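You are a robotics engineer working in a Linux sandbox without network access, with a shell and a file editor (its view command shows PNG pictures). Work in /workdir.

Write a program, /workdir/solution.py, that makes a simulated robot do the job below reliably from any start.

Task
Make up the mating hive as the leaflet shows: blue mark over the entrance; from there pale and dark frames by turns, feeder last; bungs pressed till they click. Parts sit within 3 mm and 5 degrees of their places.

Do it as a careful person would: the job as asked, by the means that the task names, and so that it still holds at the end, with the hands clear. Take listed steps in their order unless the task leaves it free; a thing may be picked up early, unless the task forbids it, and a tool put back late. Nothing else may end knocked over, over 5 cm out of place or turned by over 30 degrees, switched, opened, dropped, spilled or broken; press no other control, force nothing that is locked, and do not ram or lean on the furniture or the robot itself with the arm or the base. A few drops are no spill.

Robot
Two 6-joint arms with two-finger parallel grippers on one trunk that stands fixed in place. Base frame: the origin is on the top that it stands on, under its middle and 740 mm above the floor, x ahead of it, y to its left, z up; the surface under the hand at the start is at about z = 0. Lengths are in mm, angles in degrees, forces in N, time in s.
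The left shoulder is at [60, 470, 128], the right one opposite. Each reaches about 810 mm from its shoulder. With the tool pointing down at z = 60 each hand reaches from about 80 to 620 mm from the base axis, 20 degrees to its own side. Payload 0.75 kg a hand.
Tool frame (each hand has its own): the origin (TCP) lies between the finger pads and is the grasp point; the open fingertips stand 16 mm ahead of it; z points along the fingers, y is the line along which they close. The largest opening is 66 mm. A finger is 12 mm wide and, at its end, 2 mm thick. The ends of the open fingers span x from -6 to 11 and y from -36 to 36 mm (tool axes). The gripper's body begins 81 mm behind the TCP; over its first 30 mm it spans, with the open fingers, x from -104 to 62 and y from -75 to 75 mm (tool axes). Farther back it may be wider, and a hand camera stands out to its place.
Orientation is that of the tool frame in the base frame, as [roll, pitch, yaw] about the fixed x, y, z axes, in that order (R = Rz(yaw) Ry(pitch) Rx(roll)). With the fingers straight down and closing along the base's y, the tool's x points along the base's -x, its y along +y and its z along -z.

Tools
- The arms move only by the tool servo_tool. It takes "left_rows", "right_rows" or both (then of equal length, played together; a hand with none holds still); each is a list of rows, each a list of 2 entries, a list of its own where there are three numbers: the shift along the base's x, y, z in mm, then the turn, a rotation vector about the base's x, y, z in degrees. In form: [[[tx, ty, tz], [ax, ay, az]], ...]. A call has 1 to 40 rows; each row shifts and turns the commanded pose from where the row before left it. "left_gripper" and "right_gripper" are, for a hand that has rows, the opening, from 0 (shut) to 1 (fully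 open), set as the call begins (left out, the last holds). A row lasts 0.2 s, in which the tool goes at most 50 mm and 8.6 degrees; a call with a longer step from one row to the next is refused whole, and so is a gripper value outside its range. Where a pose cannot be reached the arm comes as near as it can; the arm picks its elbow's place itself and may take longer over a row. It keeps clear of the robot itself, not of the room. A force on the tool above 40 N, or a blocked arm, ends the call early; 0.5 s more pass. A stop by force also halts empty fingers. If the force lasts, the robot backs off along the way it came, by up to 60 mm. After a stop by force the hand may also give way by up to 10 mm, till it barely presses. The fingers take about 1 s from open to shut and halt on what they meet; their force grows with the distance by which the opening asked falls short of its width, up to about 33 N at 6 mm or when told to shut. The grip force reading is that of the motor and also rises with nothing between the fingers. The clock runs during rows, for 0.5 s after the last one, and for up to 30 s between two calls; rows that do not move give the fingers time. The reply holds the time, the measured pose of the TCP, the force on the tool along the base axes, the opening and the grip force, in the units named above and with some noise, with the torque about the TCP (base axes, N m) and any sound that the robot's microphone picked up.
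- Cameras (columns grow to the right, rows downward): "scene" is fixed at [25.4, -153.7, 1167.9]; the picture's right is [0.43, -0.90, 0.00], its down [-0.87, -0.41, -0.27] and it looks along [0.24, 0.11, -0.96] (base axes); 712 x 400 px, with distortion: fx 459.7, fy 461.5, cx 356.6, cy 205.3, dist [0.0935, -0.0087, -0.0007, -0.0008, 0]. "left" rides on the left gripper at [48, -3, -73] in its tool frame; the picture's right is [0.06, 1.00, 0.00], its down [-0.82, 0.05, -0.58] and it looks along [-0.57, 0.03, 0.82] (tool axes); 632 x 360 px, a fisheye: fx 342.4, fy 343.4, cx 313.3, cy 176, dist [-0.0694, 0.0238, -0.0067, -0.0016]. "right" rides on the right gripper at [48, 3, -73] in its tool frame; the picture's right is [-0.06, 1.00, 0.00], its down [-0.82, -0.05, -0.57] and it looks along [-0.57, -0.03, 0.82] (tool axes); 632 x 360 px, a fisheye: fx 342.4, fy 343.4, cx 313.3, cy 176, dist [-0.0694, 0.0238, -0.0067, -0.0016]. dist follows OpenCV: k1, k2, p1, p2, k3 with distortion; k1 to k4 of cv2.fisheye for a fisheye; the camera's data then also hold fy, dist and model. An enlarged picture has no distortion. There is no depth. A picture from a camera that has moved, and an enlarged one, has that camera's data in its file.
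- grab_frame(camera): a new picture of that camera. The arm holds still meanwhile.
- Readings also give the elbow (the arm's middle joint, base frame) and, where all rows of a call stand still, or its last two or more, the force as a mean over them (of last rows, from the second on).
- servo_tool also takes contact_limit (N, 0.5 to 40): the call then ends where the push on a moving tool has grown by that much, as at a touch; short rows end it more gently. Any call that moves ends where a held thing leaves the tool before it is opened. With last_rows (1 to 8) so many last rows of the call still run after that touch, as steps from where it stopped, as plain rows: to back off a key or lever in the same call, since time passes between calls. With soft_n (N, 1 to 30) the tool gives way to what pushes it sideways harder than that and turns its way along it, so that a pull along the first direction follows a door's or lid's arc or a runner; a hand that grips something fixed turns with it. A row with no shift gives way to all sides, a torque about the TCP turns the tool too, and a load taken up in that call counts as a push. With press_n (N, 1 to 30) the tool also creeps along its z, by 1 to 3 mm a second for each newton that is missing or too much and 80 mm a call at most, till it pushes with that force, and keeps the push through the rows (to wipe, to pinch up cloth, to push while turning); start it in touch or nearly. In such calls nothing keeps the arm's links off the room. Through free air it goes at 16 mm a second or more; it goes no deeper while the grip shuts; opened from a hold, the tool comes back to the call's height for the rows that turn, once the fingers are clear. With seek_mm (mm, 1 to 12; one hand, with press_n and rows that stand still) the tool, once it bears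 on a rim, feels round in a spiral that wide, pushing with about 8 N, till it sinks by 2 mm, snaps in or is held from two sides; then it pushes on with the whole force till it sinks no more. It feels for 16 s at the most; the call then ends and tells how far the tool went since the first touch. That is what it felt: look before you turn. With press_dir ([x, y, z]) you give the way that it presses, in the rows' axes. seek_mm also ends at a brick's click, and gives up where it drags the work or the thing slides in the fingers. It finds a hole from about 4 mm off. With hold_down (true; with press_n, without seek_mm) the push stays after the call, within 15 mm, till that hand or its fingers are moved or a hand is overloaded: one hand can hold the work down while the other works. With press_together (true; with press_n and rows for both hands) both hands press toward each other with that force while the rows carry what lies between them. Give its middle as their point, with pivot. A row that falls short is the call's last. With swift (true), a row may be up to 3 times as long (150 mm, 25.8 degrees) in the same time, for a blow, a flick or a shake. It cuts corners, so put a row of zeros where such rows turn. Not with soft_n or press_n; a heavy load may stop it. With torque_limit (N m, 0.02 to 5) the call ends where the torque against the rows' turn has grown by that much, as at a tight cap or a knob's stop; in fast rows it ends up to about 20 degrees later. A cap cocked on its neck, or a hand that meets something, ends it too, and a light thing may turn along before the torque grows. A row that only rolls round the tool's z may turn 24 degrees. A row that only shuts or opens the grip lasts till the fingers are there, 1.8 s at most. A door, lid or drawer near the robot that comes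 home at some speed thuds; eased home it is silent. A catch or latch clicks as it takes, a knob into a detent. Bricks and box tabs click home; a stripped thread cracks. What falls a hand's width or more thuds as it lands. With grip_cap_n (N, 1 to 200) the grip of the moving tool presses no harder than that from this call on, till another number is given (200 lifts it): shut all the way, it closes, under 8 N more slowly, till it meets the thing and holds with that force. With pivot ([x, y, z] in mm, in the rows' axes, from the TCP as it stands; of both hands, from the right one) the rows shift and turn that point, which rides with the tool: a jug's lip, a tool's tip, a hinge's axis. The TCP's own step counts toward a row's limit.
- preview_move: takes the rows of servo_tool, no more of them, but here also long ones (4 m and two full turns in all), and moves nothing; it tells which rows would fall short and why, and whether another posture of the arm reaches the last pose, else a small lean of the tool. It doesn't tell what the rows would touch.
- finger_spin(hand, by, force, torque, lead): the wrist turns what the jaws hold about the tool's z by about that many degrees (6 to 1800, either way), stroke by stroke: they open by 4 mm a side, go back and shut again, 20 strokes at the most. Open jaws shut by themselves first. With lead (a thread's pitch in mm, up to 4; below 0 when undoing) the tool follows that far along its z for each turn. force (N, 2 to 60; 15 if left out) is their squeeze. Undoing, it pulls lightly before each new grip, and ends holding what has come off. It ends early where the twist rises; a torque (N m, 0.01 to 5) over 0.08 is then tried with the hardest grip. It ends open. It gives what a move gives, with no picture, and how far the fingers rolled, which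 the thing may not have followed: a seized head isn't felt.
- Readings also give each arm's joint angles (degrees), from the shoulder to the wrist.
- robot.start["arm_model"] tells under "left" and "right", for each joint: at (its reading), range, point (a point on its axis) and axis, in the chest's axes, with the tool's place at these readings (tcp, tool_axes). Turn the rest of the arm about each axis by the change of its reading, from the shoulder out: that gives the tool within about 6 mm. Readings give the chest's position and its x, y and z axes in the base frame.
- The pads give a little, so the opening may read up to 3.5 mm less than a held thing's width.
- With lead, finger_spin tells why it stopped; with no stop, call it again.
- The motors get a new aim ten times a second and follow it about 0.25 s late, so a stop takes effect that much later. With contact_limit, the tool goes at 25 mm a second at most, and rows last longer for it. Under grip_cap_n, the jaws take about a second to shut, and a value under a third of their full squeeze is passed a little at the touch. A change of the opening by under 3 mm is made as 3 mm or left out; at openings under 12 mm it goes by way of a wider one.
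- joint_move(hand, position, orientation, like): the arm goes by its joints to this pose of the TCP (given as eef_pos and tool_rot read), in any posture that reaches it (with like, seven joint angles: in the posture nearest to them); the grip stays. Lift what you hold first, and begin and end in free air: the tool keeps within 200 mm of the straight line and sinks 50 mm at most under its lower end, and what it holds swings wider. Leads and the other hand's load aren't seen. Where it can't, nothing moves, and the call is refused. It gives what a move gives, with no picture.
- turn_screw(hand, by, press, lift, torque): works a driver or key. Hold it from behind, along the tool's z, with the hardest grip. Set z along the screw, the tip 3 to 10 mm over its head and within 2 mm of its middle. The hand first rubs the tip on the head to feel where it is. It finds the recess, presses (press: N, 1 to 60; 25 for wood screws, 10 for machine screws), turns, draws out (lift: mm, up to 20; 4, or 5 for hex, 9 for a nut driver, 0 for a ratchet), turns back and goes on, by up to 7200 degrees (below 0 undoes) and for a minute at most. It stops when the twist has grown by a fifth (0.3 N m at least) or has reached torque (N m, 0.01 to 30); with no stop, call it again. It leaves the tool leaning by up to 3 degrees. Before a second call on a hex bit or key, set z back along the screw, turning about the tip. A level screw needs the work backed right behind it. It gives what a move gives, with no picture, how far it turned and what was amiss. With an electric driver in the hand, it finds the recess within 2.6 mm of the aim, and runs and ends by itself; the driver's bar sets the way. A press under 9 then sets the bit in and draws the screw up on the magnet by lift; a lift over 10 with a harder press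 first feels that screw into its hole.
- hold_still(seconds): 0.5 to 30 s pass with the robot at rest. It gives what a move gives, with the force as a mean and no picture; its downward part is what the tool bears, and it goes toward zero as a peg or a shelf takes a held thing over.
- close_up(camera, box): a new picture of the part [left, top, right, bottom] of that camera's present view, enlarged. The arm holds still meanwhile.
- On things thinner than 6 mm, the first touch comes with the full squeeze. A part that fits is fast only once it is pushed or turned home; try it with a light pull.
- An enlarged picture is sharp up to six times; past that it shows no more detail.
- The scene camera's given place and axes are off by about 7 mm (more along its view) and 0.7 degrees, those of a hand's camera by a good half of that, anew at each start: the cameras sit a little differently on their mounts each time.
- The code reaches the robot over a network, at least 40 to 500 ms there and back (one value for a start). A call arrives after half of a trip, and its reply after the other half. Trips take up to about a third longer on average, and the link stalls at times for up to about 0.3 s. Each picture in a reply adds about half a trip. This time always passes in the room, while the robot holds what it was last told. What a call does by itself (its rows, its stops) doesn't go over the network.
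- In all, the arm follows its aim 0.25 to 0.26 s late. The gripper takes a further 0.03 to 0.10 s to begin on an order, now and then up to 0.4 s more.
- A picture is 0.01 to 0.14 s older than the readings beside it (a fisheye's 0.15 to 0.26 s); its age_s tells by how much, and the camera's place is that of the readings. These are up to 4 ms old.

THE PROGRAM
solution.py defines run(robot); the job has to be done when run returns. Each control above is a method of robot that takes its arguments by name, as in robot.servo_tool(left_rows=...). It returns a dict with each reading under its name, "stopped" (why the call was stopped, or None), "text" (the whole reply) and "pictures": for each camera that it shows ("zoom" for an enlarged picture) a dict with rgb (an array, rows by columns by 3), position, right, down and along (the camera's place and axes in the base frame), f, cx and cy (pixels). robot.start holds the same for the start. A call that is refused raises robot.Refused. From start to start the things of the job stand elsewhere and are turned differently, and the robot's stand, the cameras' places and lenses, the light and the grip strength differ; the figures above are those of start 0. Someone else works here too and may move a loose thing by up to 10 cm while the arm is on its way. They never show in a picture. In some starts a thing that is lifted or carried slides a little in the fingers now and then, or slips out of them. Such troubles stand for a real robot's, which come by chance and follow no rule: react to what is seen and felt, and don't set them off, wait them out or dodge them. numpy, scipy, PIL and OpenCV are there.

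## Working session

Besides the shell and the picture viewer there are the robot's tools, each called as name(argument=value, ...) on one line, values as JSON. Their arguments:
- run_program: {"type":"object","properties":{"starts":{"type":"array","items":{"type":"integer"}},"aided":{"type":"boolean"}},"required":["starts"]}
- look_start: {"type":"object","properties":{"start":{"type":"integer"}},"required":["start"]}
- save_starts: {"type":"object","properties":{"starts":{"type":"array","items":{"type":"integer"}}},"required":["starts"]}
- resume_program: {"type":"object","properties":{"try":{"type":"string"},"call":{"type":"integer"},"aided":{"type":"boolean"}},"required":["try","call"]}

Start 0 reads:
t: 0.0
left_eef_pos: [400.4, 329.4, 224.8]
left_tool_rot: [179.7, -0.6, 180.0]
left_force: [-0.3, 0.4, 0.2]
left_torque: [-0.01, 0.02, -0.03]
left_gripper_width: 66.0
left_gripper_force: 0.0
left_joint angles: [22.5, 2.1, 0.0, 88.1, -0.1, 90.5, 22.4]
left_elbow: [124.9, 442.9, 425.9]
right_eef_pos: [342.0, -92.0, 223.3]
right_tool_rot: [-179.5, -0.3, 180.0]
right_force: [-0.5, 0.1, -0.3]
right_torque: [-0.01, 0.0, 0.02]
right_gripper_width: 66.0
right_gripper_force: 0.0
right_joint angles: [53.3, 24.2, 0.0, 57.0, 0.0, 99.4, 53.2]
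right_elbow: [165.9, -328.0, 377.0]
chest position: [-0.0, -0.1, 127.9]
chest axes: [[1.0, -0.0004, 0.0], [0.0004, 1.0, 0.0], [0.0, 0.0, 1.0]]
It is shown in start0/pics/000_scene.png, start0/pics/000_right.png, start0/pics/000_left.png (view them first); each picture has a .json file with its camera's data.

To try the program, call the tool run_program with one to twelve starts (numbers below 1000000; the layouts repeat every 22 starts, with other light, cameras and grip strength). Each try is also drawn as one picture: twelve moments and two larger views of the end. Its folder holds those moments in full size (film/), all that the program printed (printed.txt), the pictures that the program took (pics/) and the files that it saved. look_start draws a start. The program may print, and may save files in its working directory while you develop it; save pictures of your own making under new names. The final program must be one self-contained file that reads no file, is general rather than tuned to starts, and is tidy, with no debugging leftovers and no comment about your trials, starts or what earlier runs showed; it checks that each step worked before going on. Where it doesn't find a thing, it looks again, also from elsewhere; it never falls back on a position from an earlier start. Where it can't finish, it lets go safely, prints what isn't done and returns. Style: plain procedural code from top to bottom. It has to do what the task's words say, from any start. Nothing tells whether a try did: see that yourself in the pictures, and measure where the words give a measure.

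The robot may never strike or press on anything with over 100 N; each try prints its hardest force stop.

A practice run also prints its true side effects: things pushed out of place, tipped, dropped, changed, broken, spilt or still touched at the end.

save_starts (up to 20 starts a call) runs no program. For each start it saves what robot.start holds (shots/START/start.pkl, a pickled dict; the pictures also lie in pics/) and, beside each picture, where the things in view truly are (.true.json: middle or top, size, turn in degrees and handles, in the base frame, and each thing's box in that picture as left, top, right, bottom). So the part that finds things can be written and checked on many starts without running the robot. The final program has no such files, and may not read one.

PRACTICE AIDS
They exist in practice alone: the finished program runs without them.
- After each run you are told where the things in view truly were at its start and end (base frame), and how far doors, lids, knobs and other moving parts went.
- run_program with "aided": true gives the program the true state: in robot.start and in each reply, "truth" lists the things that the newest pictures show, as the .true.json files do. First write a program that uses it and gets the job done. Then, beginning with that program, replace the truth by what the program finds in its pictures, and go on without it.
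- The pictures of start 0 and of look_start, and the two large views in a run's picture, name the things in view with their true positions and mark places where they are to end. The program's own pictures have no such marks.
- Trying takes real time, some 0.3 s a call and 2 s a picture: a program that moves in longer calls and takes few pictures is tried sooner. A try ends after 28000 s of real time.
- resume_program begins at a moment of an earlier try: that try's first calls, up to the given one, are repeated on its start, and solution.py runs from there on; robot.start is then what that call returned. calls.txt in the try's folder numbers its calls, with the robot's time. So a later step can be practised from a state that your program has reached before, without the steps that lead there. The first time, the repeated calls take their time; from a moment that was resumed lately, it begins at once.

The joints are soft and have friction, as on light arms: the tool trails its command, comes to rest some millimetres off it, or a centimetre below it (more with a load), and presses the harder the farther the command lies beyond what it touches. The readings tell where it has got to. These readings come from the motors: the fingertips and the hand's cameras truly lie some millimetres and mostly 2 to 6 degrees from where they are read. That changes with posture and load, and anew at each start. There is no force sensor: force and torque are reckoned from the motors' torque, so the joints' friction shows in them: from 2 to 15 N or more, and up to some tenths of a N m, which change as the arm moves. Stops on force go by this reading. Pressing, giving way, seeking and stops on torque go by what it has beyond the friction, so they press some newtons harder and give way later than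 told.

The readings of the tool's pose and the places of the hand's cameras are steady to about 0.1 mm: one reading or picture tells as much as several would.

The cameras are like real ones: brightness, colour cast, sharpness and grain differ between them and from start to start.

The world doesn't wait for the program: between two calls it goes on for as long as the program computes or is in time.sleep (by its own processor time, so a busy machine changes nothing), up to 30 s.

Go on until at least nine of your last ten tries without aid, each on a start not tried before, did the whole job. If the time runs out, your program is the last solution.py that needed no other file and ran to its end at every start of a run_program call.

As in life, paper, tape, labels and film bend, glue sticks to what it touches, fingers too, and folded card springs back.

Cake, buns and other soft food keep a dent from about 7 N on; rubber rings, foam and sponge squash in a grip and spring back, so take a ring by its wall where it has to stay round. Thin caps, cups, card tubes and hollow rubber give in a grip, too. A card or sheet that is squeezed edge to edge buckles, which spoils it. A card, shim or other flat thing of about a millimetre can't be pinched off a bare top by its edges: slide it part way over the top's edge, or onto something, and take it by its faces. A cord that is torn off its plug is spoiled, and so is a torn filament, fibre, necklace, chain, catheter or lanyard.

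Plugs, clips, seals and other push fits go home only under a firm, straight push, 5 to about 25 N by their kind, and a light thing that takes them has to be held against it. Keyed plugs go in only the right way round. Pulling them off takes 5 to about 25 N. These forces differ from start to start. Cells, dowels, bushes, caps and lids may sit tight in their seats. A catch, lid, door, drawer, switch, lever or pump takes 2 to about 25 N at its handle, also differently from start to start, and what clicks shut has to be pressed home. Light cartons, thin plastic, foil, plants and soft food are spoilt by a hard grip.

```bash
cd /workdir; ls -laR . | head -50; cat start0/pics/*.json; nproc; free -g; python3 -c "import cv2, numpy, scipy; print(cv2.__version__, numpy.__version__, scipy.__version__)"
```

```text
.:
total 16
drwxr-xr-x  4 agent agent 4096 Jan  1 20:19 .
drwxr-xr-x 22 root  root  4096 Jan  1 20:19 ..
drwxr-xr-x  2 agent agent 4096 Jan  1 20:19 pics
drwxr-xr-x  3 agent agent 4096 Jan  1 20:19 start0

./pics:
total 8
drwxr-xr-x 2 agent agent 4096 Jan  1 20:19 .
drwxr-xr-x 4 agent agent 4096 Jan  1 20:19 ..

./start0:
total 12
drwxr-xr-x 3 agent agent 4096 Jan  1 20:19 .
drwxr-xr-x 4 agent agent 4096 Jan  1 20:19 ..
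drwxr-xr-x 2 agent agent 4096 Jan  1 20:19 pics

./start0/pics:
total 1152
drwxr-xr-x 2 agent agent   4096 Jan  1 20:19 .
drwxr-xr-x 3 agent agent   4096 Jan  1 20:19 ..
-rw-r--r-- 1 agent agent    272 Jan  1  1970 000_left.json
-rw-r--r-- 1 agent agent 328920 Jan  1  1970 000_left.png
-rw-r--r-- 1 agent agent    275 Jan  1  1970 000_right.json
-rw-r--r-- 1 agent agent 347482 Jan  1  1970 000_right.png
-rw-r--r-- 1 agent agent    276 Jan  1  1970 000_scene.json
-rw-r--r-- 1 agent agent 478268 Jan  1  1970 000_scene.png
{"position": [354.4, 325.1, 298.2], "right": [-0.0597, 0.9981, 0.0071], "down": [0.8222, 0.0451, 0.5673], "along": [0.566, 0.0397, -0.8234], "f": 342.4, "cx": 313.3, "cy": 176.0, "fy": 343.4, "dist": [-0.0694, 0.0238, -0.0067, -0.0016], "model": "fisheye", "age_s": 0.201}{"position": [295.5, -89.1, 296.7], "right": [0.0592, 0.9983, -0.0082], "down": [0.8194, -0.0439, 0.5715], "along": [0.5702, -0.0405, -0.8205], "f": 342.4, "cx": 313.3, "cy": 176.0, "fy": 343.4, "dist": [-0.0694, 0.0238, -0.0067, -0.0016], "model": "fisheye", "age_s": 0.188}{"position": [25.4, -153.7, 1167.9], "right": [0.4299, -0.9029, 0.0], "down": [-0.8703, -0.4144, -0.2664], "along": [0.2405, 0.1145, -0.9639], "f": 459.7, "cx": 356.6, "cy": 205.3, "fy": 461.5, "dist": [0.0935, -0.0087, -0.0007, -0.0008, 0], "model": "radial", "age_s": 0.095}2
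               total        used        free      shared  buff/cache   available
Mem:               3           0           3           0           0           3
Swap:              0           0           0
4.12.0 2.3.5 1.16.1
```

View /workdir/start0/pics/000_scene.png

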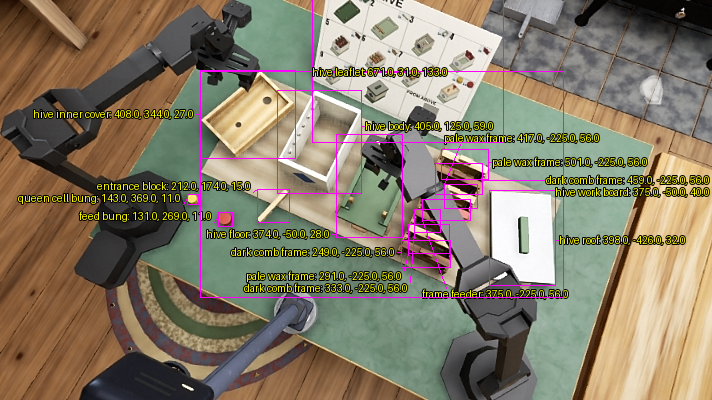

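View /workdir/start0/pics/000_right.png

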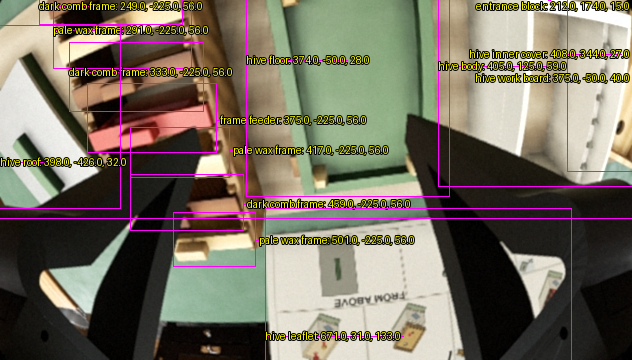

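View /workdir/start0/pics/000_left.png

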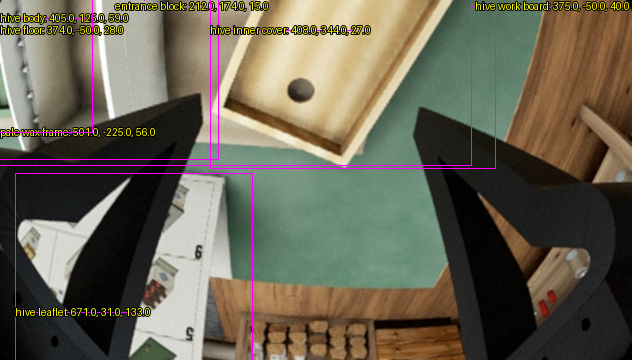

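save_starts(starts=[0,1,2,3,4,5,6,7,8,9,10,11,12,13,14,15,16,17,18,19])

```text
shots/0: start.pkl, pics/000_scene.true.json, pics/000_right.true.json, pics/000_left.true.json
shots/1: start.pkl, pics/000_scene.true.json, pics/000_right.true.json, pics/000_left.true.json
shots/2: start.pkl, pics/000_scene.true.json, pics/000_right.true.json, pics/000_left.true.json
shots/3: start.pkl, pics/000_scene.true.json, pics/000_right.true.json, pics/000_left.true.json
shots/4: start.pkl, pics/000_scene.true.json, pics/000_right.true.json, pics/000_left.true.json
shots/5: start.pkl, pics/000_scene.true.json, pics/000_right.true.json, pics/000_left.true.json
shots/6: start.pkl, pics/000_scene.true.json, pics/000_right.true.json, pics/000_left.true.json
shots/7: start.pkl, pics/000_scene.true.json, pics/000_right.true.json, pics/000_left.true.json
shots/8: start.pkl, pics/000_scene.true.json, pics/000_right.true.json, pics/000_left.true.json
shots/9: start.pkl, pics/000_scene.true.json, pics/000_right.true.json, pics/000_left.true.json
shots/10: start.pkl, pics/000_scene.true.json, pics/000_right.true.json, pics/000_left.true.json
shots/11: start.pkl, pics/000_scene.true.json, pics/000_right.true.json, pics/000_left.true.json
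shots/12: start.pkl, pics/000_scene.true.json, pics/000_right.true.json, pics/000_left.true.json
shots/13: start.pkl, pics/000_scene.true.json, pics/000_right.true.json, pics/000_left.true.json
shots/14: start.pkl, pics/000_scene.true.json, pics/000_right.true.json, pics/000_left.true.json
shots/15: start.pkl, pics/000_scene.true.json, pics/000_right.true.json, pics/000_left.true.json
shots/16: start.pkl, pics/000_scene.true.json, pics/000_right.true.json, pics/000_left.true.json
shots/17: start.pkl, pics/000_scene.true.json, pics/000_right.true.json, pics/000_left.true.json
shots/18: start.pkl, pics/000_scene.true.json, pics/000_right.true.json, pics/000_left.true.json
shots/19: start.pkl, pics/000_scene.true.json, pics/000_right.true.json, pics/000_left.true.json
```

look_start(start=1)

```text
t: 0.0
left_eef_pos: [352.9, 224.9, 224.1]
left_tool_rot: [179.6, -0.6, 179.9]
left_force: [-0.3, -0.4, -0.3]
left_torque: [-0.01, 0.0, -0.01]
left_gripper_width: 66.0
left_gripper_force: 0.0
left_joint angles: [39.9, 4.8, 0.0, 84.8, 0.1, 91.2, 39.7]
left_elbow: [124.9, 416.0, 422.1]
right_eef_pos: [332.0, -123.5, 224.2]
right_tool_rot: [-179.4, -0.4, 180.0]
right_force: [-0.9, 0.3, -1.0]
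right_torque: [0.0, -0.03, -0.02]
right_gripper_width: 66.0
right_gripper_force: 0.0
right_joint angles: [51.9, 16.9, 0.0, 68.0, 0.0, 95.8, 51.8]
right_elbow: [149.0, -357.1, 397.9]
chest position: [0.1, 0.1, 128.0]
chest axes: [[1.0, -0.0004, 0.0], [0.0004, 1.0, 0.0], [0.0, 0.0, 1.0]]
pictures: runs/002_start1/pics/000_scene.png, runs/002_start1/pics/000_right.png, runs/002_start1/pics/000_left.png
```

```bash
cd /workdir; ls shots/0 shots/0/pics; cat shots/0/pics/000_scene.true.json | python3 -c "
import json,sys
d=json.load(sys.stdin)
print(type(d))
if isinstance(d,dict):
    for k,v in d.items():
        if isinstance(v,list):
            print(k)
            for x in v: print('  ',x)
        else: print(k,v)
else:
    for x in d: print(x)
"; python3 -c "
import pickle
d=pickle.load(open('shots/0/start.pkl','rb'))
for k,v in d.items():
    if k=='pictures':
        for c,p in v.items(): print(c,{a:(b if a!='rgb' else b.shape) for a,b in p.items()})
    else: print(k,repr(v))
"
```

```text
shots/0:
pics
start.pkl

shots/0/pics:
000_left.json
000_left.png
000_left.true.json
000_right.json
000_right.png
000_right.true.json
000_scene.json
000_scene.png
000_scene.true.json
<class 'dict'>
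time_s 0.0
things
   {'name': 'entrance block', 'centre': [212.0, 174.0, 15.0], 'size': [104.0, 12.0, 14.0], 'yaw': -18.0, 'tilt': 8, 'foot_top_z': [0.0, 29.0], 'box': [257, 189, 289, 222]}
   {'name': 'hive body', 'centre': [405.0, 125.0, 59.0], 'size': [130.0, 206.0, 100.0], 'yaw': -90.0, 'tilt': 0, 'foot_top_z': [9.0, 109.0], 'box': [277, 90, 361, 193]}
   {'name': 'pale wax frame', 'centre': [417.0, -225.0, 56.0], 'size': [118.0, 18.0, 85.0], 'yaw': -90.0, 'tilt': 0, 'foot_top_z': [13.0, 98.0], 'box': [444, 184, 477, 208]}
   {'name': 'dark comb frame', 'centre': [249.0, -225.0, 56.0], 'size': [118.0, 18.0, 85.0], 'yaw': -90.0, 'tilt': 0, 'foot_top_z': [13.0, 98.0], 'box': [401, 240, 450, 267]}
   {'name': 'pale wax frame', 'centre': [291.0, -225.0, 56.0], 'size': [118.0, 18.0, 85.0], 'yaw': -90.0, 'tilt': 0, 'foot_top_z': [13.0, 98.0], 'box': [408, 224, 449, 253]}
   {'name': 'dark comb frame', 'centre': [333.0, -225.0, 56.0], 'size': [118.0, 18.0, 85.0], 'yaw': -90.0, 'tilt': 0, 'foot_top_z': [13.0, 98.0], 'box': [414, 209, 440, 232]}
   {'name': 'pale wax frame', 'centre': [501.0, -225.0, 56.0], 'size': [118.0, 18.0, 85.0], 'yaw': -90.0, 'tilt': 0, 'foot_top_z': [13.0, 98.0], 'box': [441, 149, 488, 179]}
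   {'name': 'dark comb frame', 'centre': [459.0, -225.0, 56.0], 'size': [118.0, 18.0, 85.0], 'yaw': -90.0, 'tilt': 0, 'foot_top_z': [13.0, 98.0], 'box': [435, 163, 482, 194]}
   {'name': 'frame feeder', 'centre': [375.0, -225.0, 56.0], 'size': [118.0, 18.0, 85.0], 'yaw': -90.0, 'tilt': 0, 'foot_top_z': [13.0, 98.0], 'box': [422, 199, 470, 220]}
   {'name': 'hive inner cover', 'centre': [408.0, 344.0, 27.0], 'size': [130.0, 206.0, 35.0], 'yaw': -111.0, 'tilt': 0, 'foot_top_z': [9.0, 44.0], 'box': [200, 70, 295, 158]}
   {'name': 'hive roof', 'centre': [398.0, -426.0, 32.0], 'size': [147.0, 223.0, 46.0], 'yaw': 111.0, 'tilt': 0, 'foot_top_z': [9.0, 55.0], 'box': [489, 190, 555, 285]}
   {'name': 'feed bung', 'centre': [131.0, 269.0, 11.0], 'size': [32.0, 32.0, 22.0], 'yaw': 16.0, 'tilt': 0, 'foot_top_z': [0.0, 22.0], 'box': [218, 212, 232, 226]}
   {'name': 'queen cell bung', 'centre': [143.0, 369.0, 11.0], 'size': [24.0, 24.0, 22.0], 'yaw': 163.0, 'tilt': 0, 'foot_top_z': [0.0, 22.0], 'box': [187, 194, 198, 204]}
   {'name': 'hive floor', 'centre': [374.0, -50.0, 28.0], 'size': [130.0, 238.0, 37.0], 'yaw': -90.0, 'tilt': 0, 'foot_top_z': [9.0, 46.0], 'box': [336, 134, 402, 237]}
   {'name': 'hive work board', 'centre': [375.0, -50.0, 40.0], 'size': [880.0, 320.0, 80.0], 'yaw': -90.0, 'tilt': 0, 'foot_top_z': [0.0, 80.0], 'box': [200, 71, 563, 297]}
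   {'name': 'hive leaflet', 'centre': [671.0, 31.0, 133.0], 'size': [420.0, 193.0, 265.0], 'yaw': -92.0, 'tilt': 0, 'foot_top_z': [0.0, 265.0], 'box': [312, -2, 503, 142]}
stopped None
text 't: 0.0\nleft_eef_pos: [400.4, 329.4, 224.8]\nleft_tool_rot: [179.7, -0.6, 180.0]\nleft_force: [-0.3, 0.4, 0.2]\nleft_torque: [-0.01, 0.02, -0.03]\nleft_gripper_width: 66.0\nleft_gripper_force: 0.0\nleft_joint angles: [22.5, 2.1, 0.0, 88.1, -0.1, 90.5, 22.4]\nleft_elbow: [124.9, 442.9, 425.9]\nright_eef_pos: [342.0, -92.0, 223.3]\nright_tool_rot: [-179.5, -0.3, 180.0]\nright_force: [-0.5, 0.1, -0.3]\nright_torque: [-0.01, 0.0, 0.02]\nright_gripper_width: 66.0\nright_gripper_force: 0.0\nright_joint angles: [53.3, 24.2, 0.0, 57.0, 0.0, 99.4, 53.2]\nright_elbow: [165.9, -328.0, 377.0]\nchest position: [-0.0, -0.1, 127.9]\nchest axes: [[1.0, -0.0004, 0.0], [0.0004, 1.0, 0.0], [0.0, 0.0, 1.0]]'
t 0.0
left_eef_pos [400.4, 329.4, 224.8]
left_tool_rot [179.7, -0.6, 180.0]
left_force [-0.3, 0.4, 0.2]
left_torque [-0.01, 0.02, -0.03]
left_gripper_width 66.0
left_gripper_force 0.0
left_joint angles [22.5, 2.1, 0.0, 88.1, -0.1, 90.5, 22.4]
left_elbow [124.9, 442.9, 425.9]
right_eef_pos [342.0, -92.0, 223.3]
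right_tool_rot [-179.5, -0.3, 180.0]
right_force [-0.5, 0.1, -0.3]
right_torque [-0.01, 0.0, 0.02]
right_gripper_width 66.0
right_gripper_force 0.0
right_joint angles [53.3, 24.2, 0.0, 57.0, 0.0, 99.4, 53.2]
right_elbow [165.9, -328.0, 377.0]
chest position [-0.0, -0.1, 127.9]
chest axes [[1.0, -0.0004, 0.0], [0.0004, 1.0, 0.0], [0.0, 0.0, 1.0]]
scene {'position': array([  25.4, -153.7, 1167.9]), 'right': array([ 0.4299, -0.9029,  0.    ]), 'down': array([-0.8703, -0.4144, -0.2664]), 'along': array([ 0.2405,  0.1145, -0.9639]), 'f': 459.7, 'cx': 356.6, 'cy': 205.3, 'fy': 461.5, 'dist': array([ 0.0935, -0.0087, -0.0007, -0.0008,  0.    ]), 'model': 'radial', 'age_s': 0.095, 'rgb': (400, 712, 3)}
right {'position': array([295.5, -89.1, 296.7]), 'right': array([ 0.0592,  0.9983, -0.0082]), 'down': array([ 0.8194, -0.0439,  0.5715]), 'along': array([ 0.5702, -0.0405, -0.8205]), 'f': 342.4, 'cx': 313.3, 'cy': 176.0, 'fy': 343.4, 'dist': array([-0.0694,  0.0238, -0.0067, -0.0016]), 'model': 'fisheye', 'age_s': 0.188, 'rgb': (360, 632, 3)}
left {'position': array([354.4, 325.1, 298.2]), 'right': array([-0.0597,  0.9981,  0.0071]), 'down': array([0.8222, 0.0451, 0.5673]), 'along': array([ 0.566 ,  0.0397, -0.8234]), 'f': 342.4, 'cx': 313.3, 'cy': 176.0, 'fy': 343.4, 'dist': array([-0.0694,  0.0238, -0.0067, -0.0016]), 'model': 'fisheye', 'age_s': 0.201, 'rgb': (360, 632, 3)}
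arm_model {'left': {'at': [22.47, 2.12, 0.0, 88.14, -0.07, 90.46, 22.4], 'range': [[-175.0, 175.0], [-104.0, 70.0], [0.0, 0.0], [2.0, 178.0], [-175.0, 175.0], [-105.0, 126.0], [-175.0, 175.0]], 'point': [[60.0, 470.0, -48.0], [60.0, 470.0, 0.0], [60.0, 470.0, 0.0], [125.2, 443.0, 297.6], [310.0, 366.6, 296.7], [402.5, 328.4, 296.3], [401.3, 329.0, 191.6]], 'axis': [[0.0, 0.0, -1.0], [0.3821, 0.9241, 0.0], [0.0, 0.0, 0.0], [0.3821, 0.9241, 0.0], [-0.9241, 0.3821, 0.0044], [0.3821, 0.9241, 0.0011], [0.0111, -0.0058, 0.9999]], 'slides': [False, False, False, False, False, False, False], 'tcp': [400.3, 329.6, 96.6], 'tool_axes': [[-0.9999, 0.0004, 0.0103], [0.0004, 1.0, 0.0058], [-0.0103, 0.0058, -0.9999]]}, 'right': {'at': [53.29, 24.23, 0.0, 56.97, -0.03, 99.42, 53.23], 'range': [[-175.0, 175.0], [-104.0, 70.0], [0.0, 0.0], [2.0, 178.0], [-175.0, 175.0], [-105.0, 126.0], [-175.0, 175.0]], 'point': [[60.0, -470.0, -48.0], [60.0, -470.0, 0.0], [60.0, -470.0, 0.0], [166.0, -327.8, 249.2], [284.2, -169.3, 279.8], [343.3, -90.1, 295.1], [342.6, -91.0, 190.3]], 'axis': [[0.0, 0.0, 1.0], [-0.8017, 0.5977, 0.0], [0.0, 0.0, 0.0], [-0.8017, 0.5977, 0.0], [0.5907, 0.7923, 0.153], [-0.8017, 0.5978, -0.0005], [-0.006, -0.0089, -0.9999]], 'slides': [False, False, False, False, False, False, False], 'tcp': [342.1, -91.9, 95.3], 'tool_axes': [[-1.0, -0.0002, 0.0052], [-0.0002, 1.0, -0.0089], [-0.0052, -0.0089, -0.9999]]}}
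```

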